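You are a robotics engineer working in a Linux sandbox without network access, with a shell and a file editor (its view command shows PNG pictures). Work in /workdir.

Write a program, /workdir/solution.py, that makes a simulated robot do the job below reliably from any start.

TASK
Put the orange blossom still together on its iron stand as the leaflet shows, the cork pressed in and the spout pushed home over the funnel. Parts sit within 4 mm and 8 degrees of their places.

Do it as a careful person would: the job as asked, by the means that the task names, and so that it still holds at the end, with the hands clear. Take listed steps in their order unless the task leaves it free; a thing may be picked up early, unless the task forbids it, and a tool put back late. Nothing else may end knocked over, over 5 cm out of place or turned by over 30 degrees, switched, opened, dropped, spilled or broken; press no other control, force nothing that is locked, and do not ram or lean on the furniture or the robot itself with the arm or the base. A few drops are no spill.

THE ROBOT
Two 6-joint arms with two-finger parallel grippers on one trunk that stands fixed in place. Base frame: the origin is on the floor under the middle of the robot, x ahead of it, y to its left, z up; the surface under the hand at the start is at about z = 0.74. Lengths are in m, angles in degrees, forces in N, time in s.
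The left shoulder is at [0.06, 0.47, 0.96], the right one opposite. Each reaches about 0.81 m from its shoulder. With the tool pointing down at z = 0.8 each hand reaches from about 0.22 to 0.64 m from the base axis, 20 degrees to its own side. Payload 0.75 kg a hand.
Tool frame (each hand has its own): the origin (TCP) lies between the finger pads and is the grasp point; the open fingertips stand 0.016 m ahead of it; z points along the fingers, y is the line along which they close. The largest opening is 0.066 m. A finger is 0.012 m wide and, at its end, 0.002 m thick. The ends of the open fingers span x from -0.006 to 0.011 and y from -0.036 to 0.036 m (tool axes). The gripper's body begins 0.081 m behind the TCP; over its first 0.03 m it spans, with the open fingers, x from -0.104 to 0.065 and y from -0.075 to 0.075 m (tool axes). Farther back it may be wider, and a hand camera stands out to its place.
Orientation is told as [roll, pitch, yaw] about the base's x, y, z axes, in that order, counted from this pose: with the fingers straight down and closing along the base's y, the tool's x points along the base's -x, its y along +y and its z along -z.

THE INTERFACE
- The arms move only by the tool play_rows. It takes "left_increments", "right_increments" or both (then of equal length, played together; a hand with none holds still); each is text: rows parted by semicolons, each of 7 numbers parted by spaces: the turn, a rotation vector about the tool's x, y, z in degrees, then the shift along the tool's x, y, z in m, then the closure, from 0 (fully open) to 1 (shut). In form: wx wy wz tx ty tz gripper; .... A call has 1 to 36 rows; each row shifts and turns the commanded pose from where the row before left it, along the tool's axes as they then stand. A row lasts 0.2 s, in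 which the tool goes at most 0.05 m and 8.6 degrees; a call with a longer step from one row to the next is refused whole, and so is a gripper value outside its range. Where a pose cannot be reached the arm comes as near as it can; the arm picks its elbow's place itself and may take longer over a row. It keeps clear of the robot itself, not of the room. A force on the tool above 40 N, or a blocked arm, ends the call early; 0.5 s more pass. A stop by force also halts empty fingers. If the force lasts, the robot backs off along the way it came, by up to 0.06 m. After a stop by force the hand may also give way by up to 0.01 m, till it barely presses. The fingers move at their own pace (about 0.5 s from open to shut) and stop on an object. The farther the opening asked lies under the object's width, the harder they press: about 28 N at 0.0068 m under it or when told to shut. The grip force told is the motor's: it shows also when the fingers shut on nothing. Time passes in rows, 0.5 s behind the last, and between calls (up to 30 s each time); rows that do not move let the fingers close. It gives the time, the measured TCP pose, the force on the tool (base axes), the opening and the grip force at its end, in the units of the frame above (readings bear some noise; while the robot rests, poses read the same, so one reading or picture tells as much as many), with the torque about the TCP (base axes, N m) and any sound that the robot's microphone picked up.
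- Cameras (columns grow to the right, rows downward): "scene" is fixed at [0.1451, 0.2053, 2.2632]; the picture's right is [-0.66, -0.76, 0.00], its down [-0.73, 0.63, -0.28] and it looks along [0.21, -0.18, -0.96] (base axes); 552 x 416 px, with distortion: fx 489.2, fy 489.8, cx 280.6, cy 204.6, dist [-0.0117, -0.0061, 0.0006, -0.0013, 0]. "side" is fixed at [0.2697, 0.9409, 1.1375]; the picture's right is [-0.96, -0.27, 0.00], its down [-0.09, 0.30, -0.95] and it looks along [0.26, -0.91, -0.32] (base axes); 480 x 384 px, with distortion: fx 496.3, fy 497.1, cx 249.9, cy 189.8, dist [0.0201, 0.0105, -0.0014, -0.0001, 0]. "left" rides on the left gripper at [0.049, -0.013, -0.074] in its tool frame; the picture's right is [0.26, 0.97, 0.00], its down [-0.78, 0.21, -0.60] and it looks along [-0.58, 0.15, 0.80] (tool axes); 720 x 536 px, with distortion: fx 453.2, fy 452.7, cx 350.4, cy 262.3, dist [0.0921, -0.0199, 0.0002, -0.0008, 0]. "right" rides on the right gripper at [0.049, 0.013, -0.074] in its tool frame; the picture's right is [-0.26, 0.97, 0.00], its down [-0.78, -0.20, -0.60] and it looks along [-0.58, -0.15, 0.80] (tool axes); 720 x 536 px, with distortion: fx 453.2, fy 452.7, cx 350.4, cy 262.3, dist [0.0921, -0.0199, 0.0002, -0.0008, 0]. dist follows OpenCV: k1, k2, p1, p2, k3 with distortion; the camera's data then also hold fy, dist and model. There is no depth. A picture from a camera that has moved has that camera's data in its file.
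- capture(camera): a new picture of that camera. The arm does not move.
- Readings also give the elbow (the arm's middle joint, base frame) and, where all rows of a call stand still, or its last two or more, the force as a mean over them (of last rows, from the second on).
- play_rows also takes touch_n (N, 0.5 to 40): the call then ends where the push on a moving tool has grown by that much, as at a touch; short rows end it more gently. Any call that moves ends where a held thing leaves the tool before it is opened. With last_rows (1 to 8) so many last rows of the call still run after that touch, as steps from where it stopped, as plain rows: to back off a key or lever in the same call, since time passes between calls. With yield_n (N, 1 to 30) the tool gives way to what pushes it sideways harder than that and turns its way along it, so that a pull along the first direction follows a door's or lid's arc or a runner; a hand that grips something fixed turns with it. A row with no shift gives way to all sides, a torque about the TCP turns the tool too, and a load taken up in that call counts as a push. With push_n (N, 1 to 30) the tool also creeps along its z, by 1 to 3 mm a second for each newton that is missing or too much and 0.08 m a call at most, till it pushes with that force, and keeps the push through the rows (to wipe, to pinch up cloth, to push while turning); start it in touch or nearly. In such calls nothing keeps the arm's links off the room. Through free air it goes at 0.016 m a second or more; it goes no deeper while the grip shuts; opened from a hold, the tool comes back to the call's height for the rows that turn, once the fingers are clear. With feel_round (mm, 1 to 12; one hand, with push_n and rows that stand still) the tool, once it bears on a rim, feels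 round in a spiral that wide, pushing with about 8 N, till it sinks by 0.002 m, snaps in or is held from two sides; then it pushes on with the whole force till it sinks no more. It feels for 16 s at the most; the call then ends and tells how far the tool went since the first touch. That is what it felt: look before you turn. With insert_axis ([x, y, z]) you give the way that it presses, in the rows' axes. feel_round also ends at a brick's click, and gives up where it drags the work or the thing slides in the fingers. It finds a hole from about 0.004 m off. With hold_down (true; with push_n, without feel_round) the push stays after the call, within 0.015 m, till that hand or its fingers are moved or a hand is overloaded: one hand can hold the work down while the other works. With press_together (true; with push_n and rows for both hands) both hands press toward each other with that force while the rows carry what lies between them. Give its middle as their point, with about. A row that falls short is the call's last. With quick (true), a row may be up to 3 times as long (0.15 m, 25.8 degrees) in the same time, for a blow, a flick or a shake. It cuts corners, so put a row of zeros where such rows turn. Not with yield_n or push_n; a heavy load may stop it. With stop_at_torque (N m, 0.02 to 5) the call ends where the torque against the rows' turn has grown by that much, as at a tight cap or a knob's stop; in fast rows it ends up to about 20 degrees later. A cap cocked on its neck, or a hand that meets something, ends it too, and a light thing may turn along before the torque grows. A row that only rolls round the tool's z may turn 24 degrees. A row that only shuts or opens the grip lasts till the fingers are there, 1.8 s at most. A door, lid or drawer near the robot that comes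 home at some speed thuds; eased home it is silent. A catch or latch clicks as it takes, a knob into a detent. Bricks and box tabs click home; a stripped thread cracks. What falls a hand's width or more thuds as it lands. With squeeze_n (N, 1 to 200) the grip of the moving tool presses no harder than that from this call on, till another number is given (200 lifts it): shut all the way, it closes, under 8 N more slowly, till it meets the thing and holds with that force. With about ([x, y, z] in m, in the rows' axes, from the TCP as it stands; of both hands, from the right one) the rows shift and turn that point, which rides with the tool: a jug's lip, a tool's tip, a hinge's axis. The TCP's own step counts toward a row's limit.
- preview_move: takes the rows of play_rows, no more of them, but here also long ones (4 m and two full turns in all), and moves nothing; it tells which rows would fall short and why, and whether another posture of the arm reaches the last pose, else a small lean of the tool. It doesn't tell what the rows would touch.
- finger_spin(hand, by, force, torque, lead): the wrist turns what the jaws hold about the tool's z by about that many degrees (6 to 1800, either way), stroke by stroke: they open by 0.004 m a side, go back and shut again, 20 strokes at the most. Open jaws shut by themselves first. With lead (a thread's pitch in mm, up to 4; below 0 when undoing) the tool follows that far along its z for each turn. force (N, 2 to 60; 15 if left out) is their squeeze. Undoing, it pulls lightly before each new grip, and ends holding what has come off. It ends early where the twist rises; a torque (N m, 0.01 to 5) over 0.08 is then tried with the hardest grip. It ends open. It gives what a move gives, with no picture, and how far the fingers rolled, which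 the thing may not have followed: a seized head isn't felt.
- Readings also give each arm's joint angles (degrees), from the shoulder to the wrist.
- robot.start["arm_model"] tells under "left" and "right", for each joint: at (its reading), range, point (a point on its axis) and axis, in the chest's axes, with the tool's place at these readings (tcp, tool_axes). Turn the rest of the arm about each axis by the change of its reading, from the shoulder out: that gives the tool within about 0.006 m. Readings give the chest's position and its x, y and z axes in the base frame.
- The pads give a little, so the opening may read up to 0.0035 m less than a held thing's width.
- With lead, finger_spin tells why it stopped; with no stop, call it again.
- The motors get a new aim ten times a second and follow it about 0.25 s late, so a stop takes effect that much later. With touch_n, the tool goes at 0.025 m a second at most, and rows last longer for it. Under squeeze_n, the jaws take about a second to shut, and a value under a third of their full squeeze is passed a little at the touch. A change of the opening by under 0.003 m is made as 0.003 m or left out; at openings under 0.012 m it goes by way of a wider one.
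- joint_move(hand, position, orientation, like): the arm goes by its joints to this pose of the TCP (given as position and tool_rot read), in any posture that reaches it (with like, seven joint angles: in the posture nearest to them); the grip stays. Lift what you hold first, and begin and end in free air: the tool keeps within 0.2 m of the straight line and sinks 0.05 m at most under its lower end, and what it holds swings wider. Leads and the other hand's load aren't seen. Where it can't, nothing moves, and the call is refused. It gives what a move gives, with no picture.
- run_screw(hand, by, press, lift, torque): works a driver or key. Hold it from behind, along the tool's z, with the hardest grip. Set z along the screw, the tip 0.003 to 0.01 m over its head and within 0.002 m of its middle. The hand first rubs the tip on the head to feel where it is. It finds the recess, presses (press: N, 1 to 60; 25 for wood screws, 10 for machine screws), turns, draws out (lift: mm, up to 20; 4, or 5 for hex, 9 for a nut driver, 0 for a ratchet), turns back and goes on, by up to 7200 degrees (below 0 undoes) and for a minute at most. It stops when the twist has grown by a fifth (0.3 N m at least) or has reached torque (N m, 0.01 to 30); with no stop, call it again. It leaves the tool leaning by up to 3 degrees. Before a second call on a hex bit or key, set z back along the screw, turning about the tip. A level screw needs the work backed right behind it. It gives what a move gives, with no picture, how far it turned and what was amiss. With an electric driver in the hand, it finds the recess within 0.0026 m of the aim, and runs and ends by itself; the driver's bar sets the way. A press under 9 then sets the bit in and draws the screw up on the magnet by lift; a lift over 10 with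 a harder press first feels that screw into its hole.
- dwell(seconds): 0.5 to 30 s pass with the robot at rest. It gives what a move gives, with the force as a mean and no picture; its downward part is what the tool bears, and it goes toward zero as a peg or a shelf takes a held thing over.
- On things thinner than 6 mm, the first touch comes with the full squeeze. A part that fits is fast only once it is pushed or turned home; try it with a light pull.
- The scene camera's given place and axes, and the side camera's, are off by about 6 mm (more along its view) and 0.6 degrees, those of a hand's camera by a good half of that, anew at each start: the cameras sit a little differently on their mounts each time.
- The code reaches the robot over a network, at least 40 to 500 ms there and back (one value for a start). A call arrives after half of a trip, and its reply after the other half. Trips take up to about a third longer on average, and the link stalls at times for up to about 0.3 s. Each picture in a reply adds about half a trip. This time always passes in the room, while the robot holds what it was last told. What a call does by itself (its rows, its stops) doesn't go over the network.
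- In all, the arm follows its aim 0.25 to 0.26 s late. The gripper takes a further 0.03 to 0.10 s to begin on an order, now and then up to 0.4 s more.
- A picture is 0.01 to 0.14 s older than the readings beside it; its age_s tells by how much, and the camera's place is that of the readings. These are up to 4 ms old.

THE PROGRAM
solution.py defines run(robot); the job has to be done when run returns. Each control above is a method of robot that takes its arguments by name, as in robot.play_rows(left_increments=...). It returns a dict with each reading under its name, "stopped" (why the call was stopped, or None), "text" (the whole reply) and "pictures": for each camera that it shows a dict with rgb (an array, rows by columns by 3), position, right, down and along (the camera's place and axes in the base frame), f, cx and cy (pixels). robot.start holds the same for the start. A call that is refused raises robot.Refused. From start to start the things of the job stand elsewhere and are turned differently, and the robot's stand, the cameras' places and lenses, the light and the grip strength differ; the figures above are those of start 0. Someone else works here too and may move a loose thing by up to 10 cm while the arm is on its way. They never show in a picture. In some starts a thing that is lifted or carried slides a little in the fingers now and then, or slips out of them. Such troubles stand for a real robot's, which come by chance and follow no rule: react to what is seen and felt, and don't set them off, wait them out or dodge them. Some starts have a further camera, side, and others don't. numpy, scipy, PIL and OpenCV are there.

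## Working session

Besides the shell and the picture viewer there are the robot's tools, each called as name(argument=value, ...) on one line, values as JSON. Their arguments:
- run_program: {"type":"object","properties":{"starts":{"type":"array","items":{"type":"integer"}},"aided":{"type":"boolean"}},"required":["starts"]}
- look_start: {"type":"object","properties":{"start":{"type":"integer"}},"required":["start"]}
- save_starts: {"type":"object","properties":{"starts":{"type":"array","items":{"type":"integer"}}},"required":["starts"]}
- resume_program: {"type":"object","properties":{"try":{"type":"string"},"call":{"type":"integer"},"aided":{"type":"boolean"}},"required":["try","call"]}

Start 0 reads:
clock: 0.0
left_position: [0.2731, 0.0997, 1.066]
left_tool_rot: [0.7, 0.3, 0.0]
left_contact_force: [-0.4, 0.8, 0.5]
left_torque: [-0.02, 0.0, 0.02]
left_finger_gap: 0.0659
left_gripper_force: 0.0
left_joint angles: [60.1, 14.2, 0.0, 70.1, 0.0, 96.4, 60.0]
left_elbow: [0.126, 0.356, 1.2361]
right_position: [0.3532, -0.2246, 1.0486]
right_tool_rot: [-0.3, 0.3, -0.1]
right_contact_force: [-0.1, 0.8, -0.5]
right_torque: [0.01, 0.01, 0.02]
right_finger_gap: 0.0659
right_gripper_force: 0.2
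right_joint angles: [40.0, 4.7, 0.0, 86.3, 0.0, 89.4, 40.0]
right_elbow: [0.1241, -0.4159, 1.2539]
chest position: [-0.0001, -0.0001, 0.9601]
chest axes: [[1.0, -0.0002, 0.0], [0.0002, 1.0, 0.0], [0.0, 0.0, 1.0]]
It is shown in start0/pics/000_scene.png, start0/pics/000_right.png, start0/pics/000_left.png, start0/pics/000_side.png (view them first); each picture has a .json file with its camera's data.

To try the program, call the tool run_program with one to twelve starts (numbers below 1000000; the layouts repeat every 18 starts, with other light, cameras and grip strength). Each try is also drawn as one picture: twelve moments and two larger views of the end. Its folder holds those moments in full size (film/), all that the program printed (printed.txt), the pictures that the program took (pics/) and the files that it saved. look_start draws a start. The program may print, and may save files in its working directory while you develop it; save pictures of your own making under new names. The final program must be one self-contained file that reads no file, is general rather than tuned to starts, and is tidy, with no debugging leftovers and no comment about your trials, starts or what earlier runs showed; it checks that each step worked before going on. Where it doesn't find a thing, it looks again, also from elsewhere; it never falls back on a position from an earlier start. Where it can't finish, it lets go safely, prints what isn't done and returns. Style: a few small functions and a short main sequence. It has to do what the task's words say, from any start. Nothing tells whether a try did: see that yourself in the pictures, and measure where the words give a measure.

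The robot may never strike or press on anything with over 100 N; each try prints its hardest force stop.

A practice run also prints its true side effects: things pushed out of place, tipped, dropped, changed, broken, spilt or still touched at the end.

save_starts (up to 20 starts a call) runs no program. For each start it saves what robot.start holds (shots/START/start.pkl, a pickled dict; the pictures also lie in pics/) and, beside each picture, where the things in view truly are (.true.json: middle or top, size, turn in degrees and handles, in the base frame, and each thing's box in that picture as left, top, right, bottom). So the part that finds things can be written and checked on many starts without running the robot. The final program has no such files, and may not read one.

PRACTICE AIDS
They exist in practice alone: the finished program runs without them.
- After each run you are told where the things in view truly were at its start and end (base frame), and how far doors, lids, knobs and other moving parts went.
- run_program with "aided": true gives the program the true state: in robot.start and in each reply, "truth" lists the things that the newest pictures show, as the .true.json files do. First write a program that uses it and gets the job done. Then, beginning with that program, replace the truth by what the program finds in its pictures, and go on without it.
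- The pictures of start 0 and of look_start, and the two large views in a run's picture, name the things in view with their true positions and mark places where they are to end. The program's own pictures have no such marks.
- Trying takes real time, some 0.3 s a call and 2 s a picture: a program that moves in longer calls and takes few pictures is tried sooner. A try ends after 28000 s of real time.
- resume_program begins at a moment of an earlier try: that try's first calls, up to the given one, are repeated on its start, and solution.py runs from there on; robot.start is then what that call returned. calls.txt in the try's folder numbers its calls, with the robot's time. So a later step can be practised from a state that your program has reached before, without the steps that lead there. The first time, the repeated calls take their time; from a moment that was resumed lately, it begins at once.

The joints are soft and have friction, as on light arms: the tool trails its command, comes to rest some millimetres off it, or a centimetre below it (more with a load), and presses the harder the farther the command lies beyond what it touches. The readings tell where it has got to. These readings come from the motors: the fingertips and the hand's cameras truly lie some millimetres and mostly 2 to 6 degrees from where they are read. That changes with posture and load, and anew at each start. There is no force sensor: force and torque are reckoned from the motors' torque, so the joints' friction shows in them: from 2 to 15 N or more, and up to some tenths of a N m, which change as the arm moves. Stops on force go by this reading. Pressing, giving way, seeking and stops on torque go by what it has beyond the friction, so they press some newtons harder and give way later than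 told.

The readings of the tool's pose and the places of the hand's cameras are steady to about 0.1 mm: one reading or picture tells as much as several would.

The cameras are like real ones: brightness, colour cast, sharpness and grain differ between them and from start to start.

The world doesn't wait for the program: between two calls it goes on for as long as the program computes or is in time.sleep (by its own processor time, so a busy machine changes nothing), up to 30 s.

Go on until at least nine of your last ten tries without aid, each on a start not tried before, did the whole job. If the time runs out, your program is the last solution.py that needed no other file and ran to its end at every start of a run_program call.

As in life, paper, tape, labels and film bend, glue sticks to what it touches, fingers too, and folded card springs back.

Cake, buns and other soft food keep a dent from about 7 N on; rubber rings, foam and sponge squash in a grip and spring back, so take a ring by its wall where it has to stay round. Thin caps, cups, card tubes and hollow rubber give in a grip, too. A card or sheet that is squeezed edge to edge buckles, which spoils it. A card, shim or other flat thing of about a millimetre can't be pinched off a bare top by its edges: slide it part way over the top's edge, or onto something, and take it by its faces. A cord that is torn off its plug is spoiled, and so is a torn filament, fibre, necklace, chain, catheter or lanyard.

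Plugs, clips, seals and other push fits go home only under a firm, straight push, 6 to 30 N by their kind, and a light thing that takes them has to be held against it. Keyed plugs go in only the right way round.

```bash
cd /workdir; ls -laR . | head -50; cat start0/pics/*.json; nproc; free -g
```

```text
.:
total 16
drwxr-xr-x  4 agent agent 4096 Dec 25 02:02 .
drwxr-xr-x 22 root  root  4096 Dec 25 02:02 ..
drwxr-xr-x  2 agent agent 4096 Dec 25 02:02 pics
drwxr-xr-x  3 agent agent 4096 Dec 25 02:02 start0

./pics:
total 8
drwxr-xr-x 2 agent agent 4096 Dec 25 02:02 .
drwxr-xr-x 4 agent agent 4096 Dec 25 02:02 ..

./start0:
total 12
drwxr-xr-x 3 agent agent 4096 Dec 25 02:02 .
drwxr-xr-x 4 agent agent 4096 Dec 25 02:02 ..
drwxr-xr-x 2 agent agent 4096 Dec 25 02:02 pics

./start0/pics:
total 1640
drwxr-xr-x 2 agent agent   4096 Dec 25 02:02 .
drwxr-xr-x 3 agent agent   4096 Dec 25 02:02 ..
-rw-r--r-- 1 agent agent    274 Jan  1  1970 000_left.json
-rw-r--r-- 1 agent agent 488562 Jan  1  1970 000_left.png
-rw-r--r-- 1 agent agent    280 Jan  1  1970 000_right.json
-rw-r--r-- 1 agent agent 476793 Jan  1  1970 000_right.png
-rw-r--r-- 1 agent agent    276 Jan  1  1970 000_scene.json
-rw-r--r-- 1 agent agent 357476 Jan  1  1970 000_scene.png
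-rw-r--r-- 1 agent agent    276 Jan  1  1970 000_side.json
-rw-r--r-- 1 agent agent 320445 Jan  1  1970 000_side.png
{"position": [0.226, 0.0858, 1.1394], "right": [-0.2568, 0.9664, 0.011], "down": [0.7786, 0.2001, 0.5948], "along": [0.5725, 0.1613, -0.8039], "f": 453.2, "cx": 350.4, "cy": 262.3, "fy": 452.7, "dist": [0.0921, -0.0199, 0.0002, -0.0008, 0], "model": "radial", "age_s": 0.09}{"position": [0.3054, -0.2115, 1.1229], "right": [0.2556, 0.9667, -0.0084], "down": [0.7791, -0.2009, 0.5938], "along": [0.5724, -0.1584, -0.8045], "f": 453.2, "cx": 350.4, "cy": 262.3, "fy": 452.7, "dist": [0.0921, -0.0199, 0.0002, -0.0008, 0], "model": "radial", "age_s": 0.085}{"position": [0.1451, 0.2053, 2.2632], "right": [-0.6557, -0.755, 0.0], "down": [-0.7252, 0.6299, -0.2779], "along": [0.2098, -0.1822, -0.9606], "f": 489.2, "cx": 280.6, "cy": 204.6, "fy": 489.8, "dist": [-0.0117, -0.0061, 0.0006, -0.0013, 0], "model": "radial", "age_s": 0.1}{"position": [0.2697, 0.9409, 1.1375], "right": [-0.9619, -0.2733, 0.0], "down": [-0.0863, 0.3036, -0.9489], "along": [0.2593, -0.9128, -0.3156], "f": 496.3, "cx": 249.9, "cy": 189.8, "fy": 497.1, "dist": [0.0201, 0.0105, -0.0014, -0.0001, 0], "model": "radial", "age_s": 0.1}2
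               total        used        free      shared  buff/cache   available
Mem:               3           0           3           0           0           3
Swap:              0           0           0
```

View /workdir/start0/pics/000_scene.png

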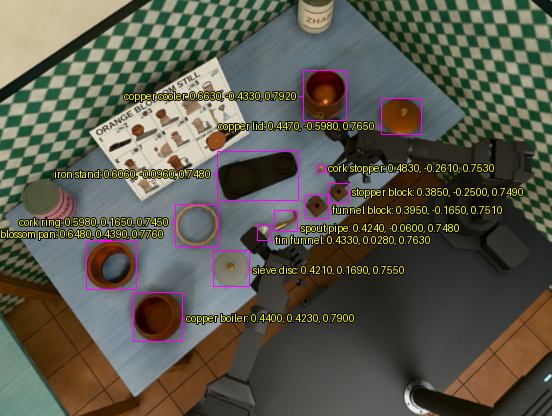

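View /workdir/start0/pics/000_right.png

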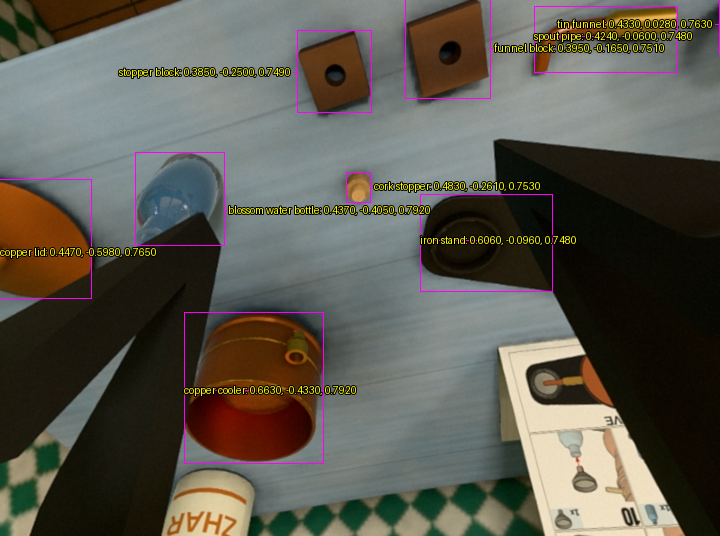

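View /workdir/start0/pics/000_left.png

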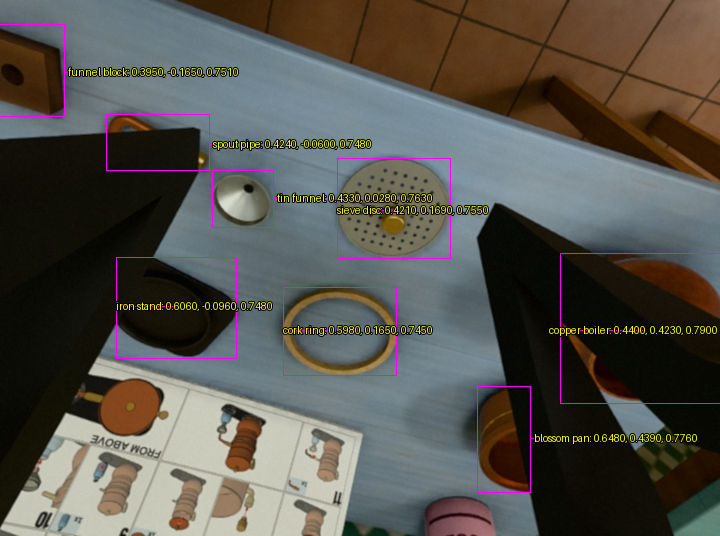

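View /workdir/start0/pics/000_side.png

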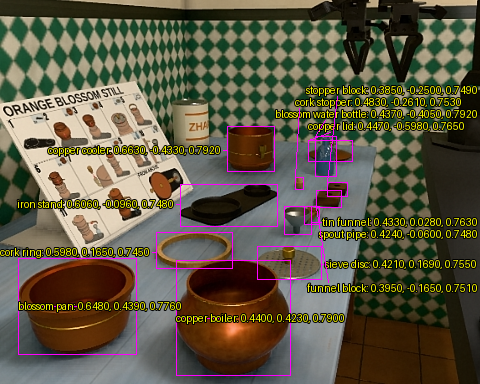

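save_starts(starts=[0,1,2,3,4,5,6,7,8,9,10,11,12,13,14,15,16,17])

```text
shots/0: start.pkl, pics/000_scene.true.json, pics/000_right.true.json, pics/000_left.true.json, pics/000_side.true.json
shots/1: start.pkl, pics/000_scene.true.json, pics/000_right.true.json, pics/000_left.true.json, pics/000_side.true.json
shots/2: start.pkl, pics/000_scene.true.json, pics/000_right.true.json, pics/000_left.true.json, pics/000_side.true.json
shots/3: start.pkl, pics/000_scene.true.json, pics/000_right.true.json, pics/000_left.true.json, pics/000_side.true.json
shots/4: start.pkl, pics/000_scene.true.json, pics/000_right.true.json, pics/000_left.true.json, pics/000_side.true.json
shots/5: start.pkl, pics/000_scene.true.json, pics/000_right.true.json, pics/000_left.true.json, pics/000_side.true.json
shots/6: start.pkl, pics/000_scene.true.json, pics/000_right.true.json, pics/000_left.true.json, pics/000_side.true.json
shots/7: start.pkl, pics/000_scene.true.json, pics/000_right.true.json, pics/000_left.true.json, pics/000_side.true.json
shots/8: start.pkl, pics/000_scene.true.json, pics/000_right.true.json, pics/000_left.true.json, pics/000_side.true.json
shots/9: start.pkl, pics/000_scene.true.json, pics/000_right.true.json, pics/000_left.true.json, pics/000_side.true.json
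shots/10: start.pkl, pics/000_scene.true.json, pics/000_right.true.json, pics/000_left.true.json, pics/000_side.true.json
shots/11: start.pkl, pics/000_scene.true.json, pics/000_right.true.json, pics/000_left.true.json, pics/000_side.true.json
shots/12: start.pkl, pics/000_scene.true.json, pics/000_right.true.json, pics/000_left.true.json, pics/000_side.true.json
shots/13: start.pkl, pics/000_scene.true.json, pics/000_right.true.json, pics/000_left.true.json, pics/000_side.true.json
shots/14: start.pkl, pics/000_scene.true.json, pics/000_right.true.json, pics/000_left.true.json, pics/000_side.true.json
shots/15: start.pkl, pics/000_scene.true.json, pics/000_right.true.json, pics/000_left.true.json, pics/000_side.true.json
shots/16: start.pkl, pics/000_scene.true.json, pics/000_right.true.json, pics/000_left.true.json, pics/000_side.true.json
shots/17: start.pkl, pics/000_scene.true.json, pics/000_right.true.json, pics/000_left.true.json, pics/000_side.true.json
```

```bash
cd /workdir; ls shots/0 shots/0/pics; cat shots/0/pics/000_scene.true.json; echo; python3 -c "
import pickle
d=pickle.load(open('shots/0/start.pkl','rb'))
for k,v in d.items():
    if k=='pictures':
        for c,p in v.items(): print(c,{a:(b if a!='rgb' else b.shape) for a,b in p.items()})
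    else: print(k,repr(v))
"; python3 -V; python3 -c "import cv2,scipy,numpy;print(cv2.__version__,scipy.__version__,numpy.__version__)"; pip list 2>/dev/null; which gcc g++ cc
```

```text
shots/0:
pics
start.pkl

shots/0/pics:
000_left.json
000_left.png
000_left.true.json
000_right.json
000_right.png
000_right.true.json
000_scene.json
000_scene.png
000_scene.true.json
000_side.json
000_side.png
000_side.true.json
{"time_s": 0.0, "things": [{"name": "iron stand", "centre": [0.606, -0.096, 0.748], "size": [0.26, 0.127, 0.017], "yaw": -112.0, "tilt": 0, "foot_top_z": [0.74, 0.757], "box": [217, 151, 298, 200]}, {"name": "copper boiler", "centre": [0.44, 0.423, 0.79], "size": [0.141, 0.134, 0.1], "yaw": -140.0, "tilt": 0, "foot_top_z": [0.74, 0.84], "handles": [[0.398, 0.388, 0.834], [0.481, 0.459, 0.834]], "box": [133, 292, 182, 341]}, {"name": "blossom pan", "centre": [0.648, 0.439, 0.776], "size": [0.146, 0.146, 0.073], "yaw": 84.0, "tilt": 0, "foot_top_z": [0.74, 0.813], "handles": [[0.656, 0.504, 0.806], [0.641, 0.373, 0.806]], "box": [86, 241, 136, 289]}, {"name": "sieve disc", "centre": [0.421, 0.169, 0.755], "size": [0.111, 0.111, 0.031], "yaw": -87.0, "tilt": 0, "foot_top_z": [0.74, 0.771], "handles": [[0.421, 0.169, 0.764]], "box": [213, 250, 249, 286]}, {"name": "cork ring", "centre": [0.598, 0.165, 0.745], "size": [0.136, 0.136, 0.01], "yaw": -86.0, "tilt": 0, "foot_top_z": [0.74, 0.75], "handles": [[0.602, 0.102, 0.746], [0.593, 0.229, 0.746]], "box": [175, 204, 218, 246]}, {"name": "copper cooler", "centre": [0.663, -0.433, 0.792], "size": [0.202, 0.138, 0.105], "yaw": -52.0, "tilt": 0, "foot_top_z": [0.74, 0.845], "handles": [[0.609, -0.469, 0.838], [0.711, -0.389, 0.838]], "box": [303, 70, 346, 120]}, {"name": "copper lid", "centre": [0.447, -0.598, 0.765],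 "size": [0.136, 0.136, 0.05], "yaw": -80.0, "tilt": 0, "foot_top_z": [0.74, 0.79], "handles": [[0.447, -0.598, 0.783]], "box": [381, 98, 421, 134]}, {"name": "blossom water bottle", "centre": [0.437, -0.405, 0.792], "size": [0.054, 0.054, 0.104], "yaw": -40.0, "tilt": 0, "foot_top_z": [0.74, 0.844]}, {"name": "tin funnel", "centre": [0.433, 0.028, 0.763], "size": [0.052, 0.049, 0.046], "yaw": -2.0, "tilt": 0, "foot_top_z": [0.74, 0.786], "box": [257, 225, 271, 240]}, {"name": "spout pipe", "centre": [0.424, -0.06, 0.748], "size": [0.086, 0.017, 0.037], "yaw": -104.0, "tilt": 90, "foot_top_z": [0.736, 0.76], "box": [274, 210, 297, 231]}, {"name": "cork stopper", "centre": [0.483, -0.261, 0.753], "size": [0.022, 0.022, 0.027], "yaw": 39.0, "tilt": 180, "foot_top_z": [0.74, 0.767], "box": [317, 165, 324, 172]}, {"name": "stopper block", "centre": [0.385, -0.25, 0.749], "size": [0.044, 0.044, 0.018], "yaw": -90.0, "tilt": 0, "foot_top_z": [0.74, 0.758], "box": [329, 183, 348, 202]}, {"name": "funnel block", "centre": [0.395, -0.165, 0.751], "size": [0.05, 0.05, 0.022], "yaw": -90.0, "tilt": 0, "foot_top_z": [0.74, 0.762], "box": [305, 195, 328, 218]}]}
stopped None
text 'clock: 0.0\nleft_position: [0.2731, 0.0997, 1.066]\nleft_tool_rot: [0.7, 0.3, 0.0]\nleft_contact_force: [-0.4, 0.8, 0.5]\nleft_torque: [-0.02, 0.0, 0.02]\nleft_finger_gap: 0.0659\nleft_gripper_force: 0.0\nleft_joint angles: [60.1, 14.2, 0.0, 70.1, 0.0, 96.4, 60.0]\nleft_elbow: [0.126, 0.356, 1.2361]\nright_position: [0.3532, -0.2246, 1.0486]\nright_tool_rot: [-0.3, 0.3, -0.1]\nright_contact_force: [-0.1, 0.8, -0.5]\nright_torque: [0.01, 0.01, 0.02]\nright_finger_gap: 0.0659\nright_gripper_force: 0.2\nright_joint angles: [40.0, 4.7, 0.0, 86.3, 0.0, 89.4, 40.0]\nright_elbow: [0.1241, -0.4159, 1.2539]\nchest position: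 [-0.0001, -0.0001, 0.9601]\nchest axes: [[1.0, -0.0002, 0.0], [0.0002, 1.0, 0.0], [0.0, 0.0, 1.0]]'
clock 0.0
left_position [0.2731, 0.0997, 1.066]
left_tool_rot [0.7, 0.3, 0.0]
left_contact_force [-0.4, 0.8, 0.5]
left_torque [-0.02, 0.0, 0.02]
left_finger_gap 0.0659
left_gripper_force 0.0
left_joint angles [60.1, 14.2, 0.0, 70.1, 0.0, 96.4, 60.0]
left_elbow [0.126, 0.356, 1.2361]
right_position [0.3532, -0.2246, 1.0486]
right_tool_rot [-0.3, 0.3, -0.1]
right_contact_force [-0.1, 0.8, -0.5]
right_torque [0.01, 0.01, 0.02]
right_finger_gap 0.0659
right_gripper_force 0.2
right_joint angles [40.0, 4.7, 0.0, 86.3, 0.0, 89.4, 40.0]
right_elbow [0.1241, -0.4159, 1.2539]
chest position [-0.0001, -0.0001, 0.9601]
chest axes [[1.0, -0.0002, 0.0], [0.0002, 1.0, 0.0], [0.0, 0.0, 1.0]]
scene {'position': array([0.1451, 0.2053, 2.2632]), 'right': array([-0.6557, -0.755 ,  0.    ]), 'down': array([-0.7252,  0.6299, -0.2779]), 'along': array([ 0.2098, -0.1822, -0.9606]), 'f': 489.2, 'cx': 280.6, 'cy': 204.6, 'fy': 489.8, 'dist': array([-0.0117, -0.0061,  0.0006, -0.0013,  0.    ]), 'model': 'radial', 'age_s': 0.1, 'rgb': (416, 552, 3)}
right {'position': array([ 0.3054, -0.2115,  1.1229]), 'right': array([ 0.2556,  0.9667, -0.0084]), 'down': array([ 0.7791, -0.2009,  0.5938]), 'along': array([ 0.5724, -0.1584, -0.8045]), 'f': 453.2, 'cx': 350.4, 'cy': 262.3, 'fy': 452.7, 'dist': array([ 0.0921, -0.0199,  0.0002, -0.0008,  0.    ]), 'model': 'radial', 'age_s': 0.085, 'rgb': (536, 720, 3)}
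left {'position': array([0.226 , 0.0858, 1.1394]), 'right': array([-0.2568,  0.9664,  0.011 ]), 'down': array([0.7786, 0.2001, 0.5948]), 'along': array([ 0.5725,  0.1613, -0.8039]), 'f': 453.2, 'cx': 350.4, 'cy': 262.3, 'fy': 452.7, 'dist': array([ 0.0921, -0.0199,  0.0002, -0.0008,  0.    ]), 'model': 'radial', 'age_s': 0.09, 'rgb': (536, 720, 3)}
side {'position': array([0.2697, 0.9409, 1.1375]), 'right': array([-0.9619, -0.2733,  0.    ]), 'down': array([-0.0863,  0.3036, -0.9489]), 'along': array([ 0.2593, -0.9128, -0.3156]), 'f': 496.3, 'cx': 249.9, 'cy': 189.8, 'fy': 497.1, 'dist': array([ 0.0201,  0.0105, -0.0014, -0.0001,  0.    ]), 'model': 'radial', 'age_s': 0.1, 'rgb': (384, 480, 3)}
arm_model {'left': {'at': [60.1, 14.19, 0.0, 70.15, -0.04, 96.42, 60.02], 'range': [[-175.0, 175.0], [-104.0, 70.0], [0.0, 0.0], [2.0, 178.0], [-175.0, 175.0], [-105.0, 126.0], [-175.0, 175.0]], 'point': [[0.06, 0.47, -0.048], [0.06, 0.47, 0.0], [0.06, 0.47, 0.0], [0.1255, 0.3562, 0.2762], [0.2247, 0.1836, 0.296], [0.2743, 0.0974, 0.3058], [0.2736, 0.0986, 0.2011]], 'axis': [[0.0, 0.0, -1.0], [0.8669, 0.4985, 0.0], [0.0, 0.0, 0.0], [0.8669, 0.4985, 0.0], [-0.4961, 0.8627, -0.0986], [0.8669, 0.4986, 0.0007], [0.006, -0.012, 0.9999]], 'slides': [False, False, False, False, False, False, False], 'tcp': [0.2731, 0.0998, 0.1061], 'tool_axes': [[-1.0, 0.0005, 0.0052], [0.0006, 0.9999, 0.012], [-0.0052, 0.012, -0.9999]]}, 'right': {'at': [39.95, 4.74, 0.0, 86.34, -0.02, 89.41, 39.97], 'range': [[-175.0, 175.0], [-104.0, 70.0], [0.0, 0.0], [2.0, 178.0], [-175.0, 175.0], [-105.0, 126.0], [-175.0, 175.0]], 'point': [[0.06, -0.47, -0.0481], [0.06, -0.47, 0.0], [0.06, -0.47, 0.0], [0.1245, -0.416, 0.294], [0.2778, -0.2876, 0.2903], [0.3544, -0.2234, 0.2884], [0.3538, -0.224, 0.1836]], 'axis':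 [[0.0, 0.0, 1.0], [-0.6421, 0.7666, 0.0], [0.0, 0.0, 0.0], [-0.6421, 0.7666, 0.0], [0.7664, 0.642, -0.0189], [-0.6422, 0.7666, -0.0003], [-0.0064, -0.0058, -1.0]], 'slides': [False, False, False, False, False, False, False], 'tcp': [0.3532, -0.2245, 0.0886], 'tool_axes': [[-1.0, 0.0012, 0.0056], [0.0012, 1.0, -0.0058], [-0.0056, -0.0058, -1.0]]}}
Python 3.13.15
4.12.0 1.16.1 2.3.5which: no gcc in (/usr/local/sbin:/usr/local/bin:/usr/sbin:/usr/bin:/sbin:/bin)
which: no g++ in (/usr/local/sbin:/usr/local/bin:/usr/sbin:/usr/bin:/sbin:/bin)
which: no cc in (/usr/local/sbin:/usr/local/bin:/usr/sbin:/usr/bin:/sbin:/bin)
```

look_start(start=1)

```text
clock: 0.0
left_position: [0.2812, 0.0702, 1.057]
left_tool_rot: [0.7, 0.3, -0.1]
left_contact_force: [0.0, 0.1, -0.4]
left_torque: [-0.05, -0.02, 0.02]
left_finger_gap: 0.066
left_gripper_force: 0.1
left_joint angles: [61.0, 20.8, 0.0, 62.1, 0.0, 98.0, 60.9]
left_elbow: [0.139, 0.328, 1.2189]
right_position: [0.3064, -0.1776, 1.0696]
right_tool_rot: [-0.5, 0.3, 0.0]
right_contact_force: [-0.4, -0.3, -0.3]
right_torque: [-0.01, 0.01, 0.0]
right_finger_gap: 0.066
right_gripper_force: 0.1
right_joint angles: [49.9, 4.9, 0.0, 82.1, 0.0, 93.6, 49.8]
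right_elbow: [0.1151, -0.4048, 1.2541]
chest position: [-0.0002, -0.0, 0.9602]
chest axes: [[1.0, -0.0002, 0.0], [0.0002, 1.0, 0.0], [0.0, 0.0, 1.0]]
pictures: runs/002_start1/pics/000_scene.png, runs/002_start1/pics/000_right.png, runs/002_start1/pics/000_left.png, runs/002_start1/pics/000_side.png
```

View /workdir/runs/002_start1/pics/000_scene.png

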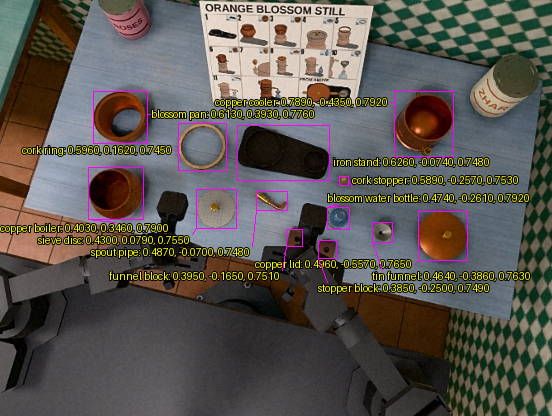

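```bash
cd /workdir; mkdir -p v; python3 -c "
import cv2,numpy as np
ims=[cv2.imread(f'shots/{i}/pics/000_scene.png') for i in range(18)]
print([i.shape for i in ims])
ims=[cv2.resize(i,(552,416)) for i in ims]
cv2.imwrite('v/a.png',np.vstack([np.hstack(ims[r*3:r*3+3]) for r in range(3)]))
cv2.imwrite('v/b.png',np.vstack([np.hstack(ims[9+r*3:9+r*3+3]) for r in range(3)]))
"; ls shots/*/pics/000_side.png
```

```text
[(416, 552, 3), (416, 552, 3), (416, 552, 3), (416, 552, 3), (416, 552, 3), (416, 552, 3), (416, 552, 3), (416, 552, 3), (416, 552, 3), (416, 552, 3), (416, 552, 3), (416, 552, 3), (416, 552, 3), (416, 552, 3), (416, 552, 3), (416, 552, 3), (416, 552, 3), (416, 552, 3)]
shots/0/pics/000_side.png
shots/1/pics/000_side.png
shots/10/pics/000_side.png
shots/11/pics/000_side.png
shots/12/pics/000_side.png
shots/13/pics/000_side.png
shots/14/pics/000_side.png
shots/15/pics/000_side.png
shots/16/pics/000_side.png
shots/17/pics/000_side.png
shots/2/pics/000_side.png
shots/3/pics/000_side.png
shots/4/pics/000_side.png
shots/5/pics/000_side.png
shots/6/pics/000_side.png
shots/7/pics/000_side.png
shots/8/pics/000_side.png
shots/9/pics/000_side.png
```

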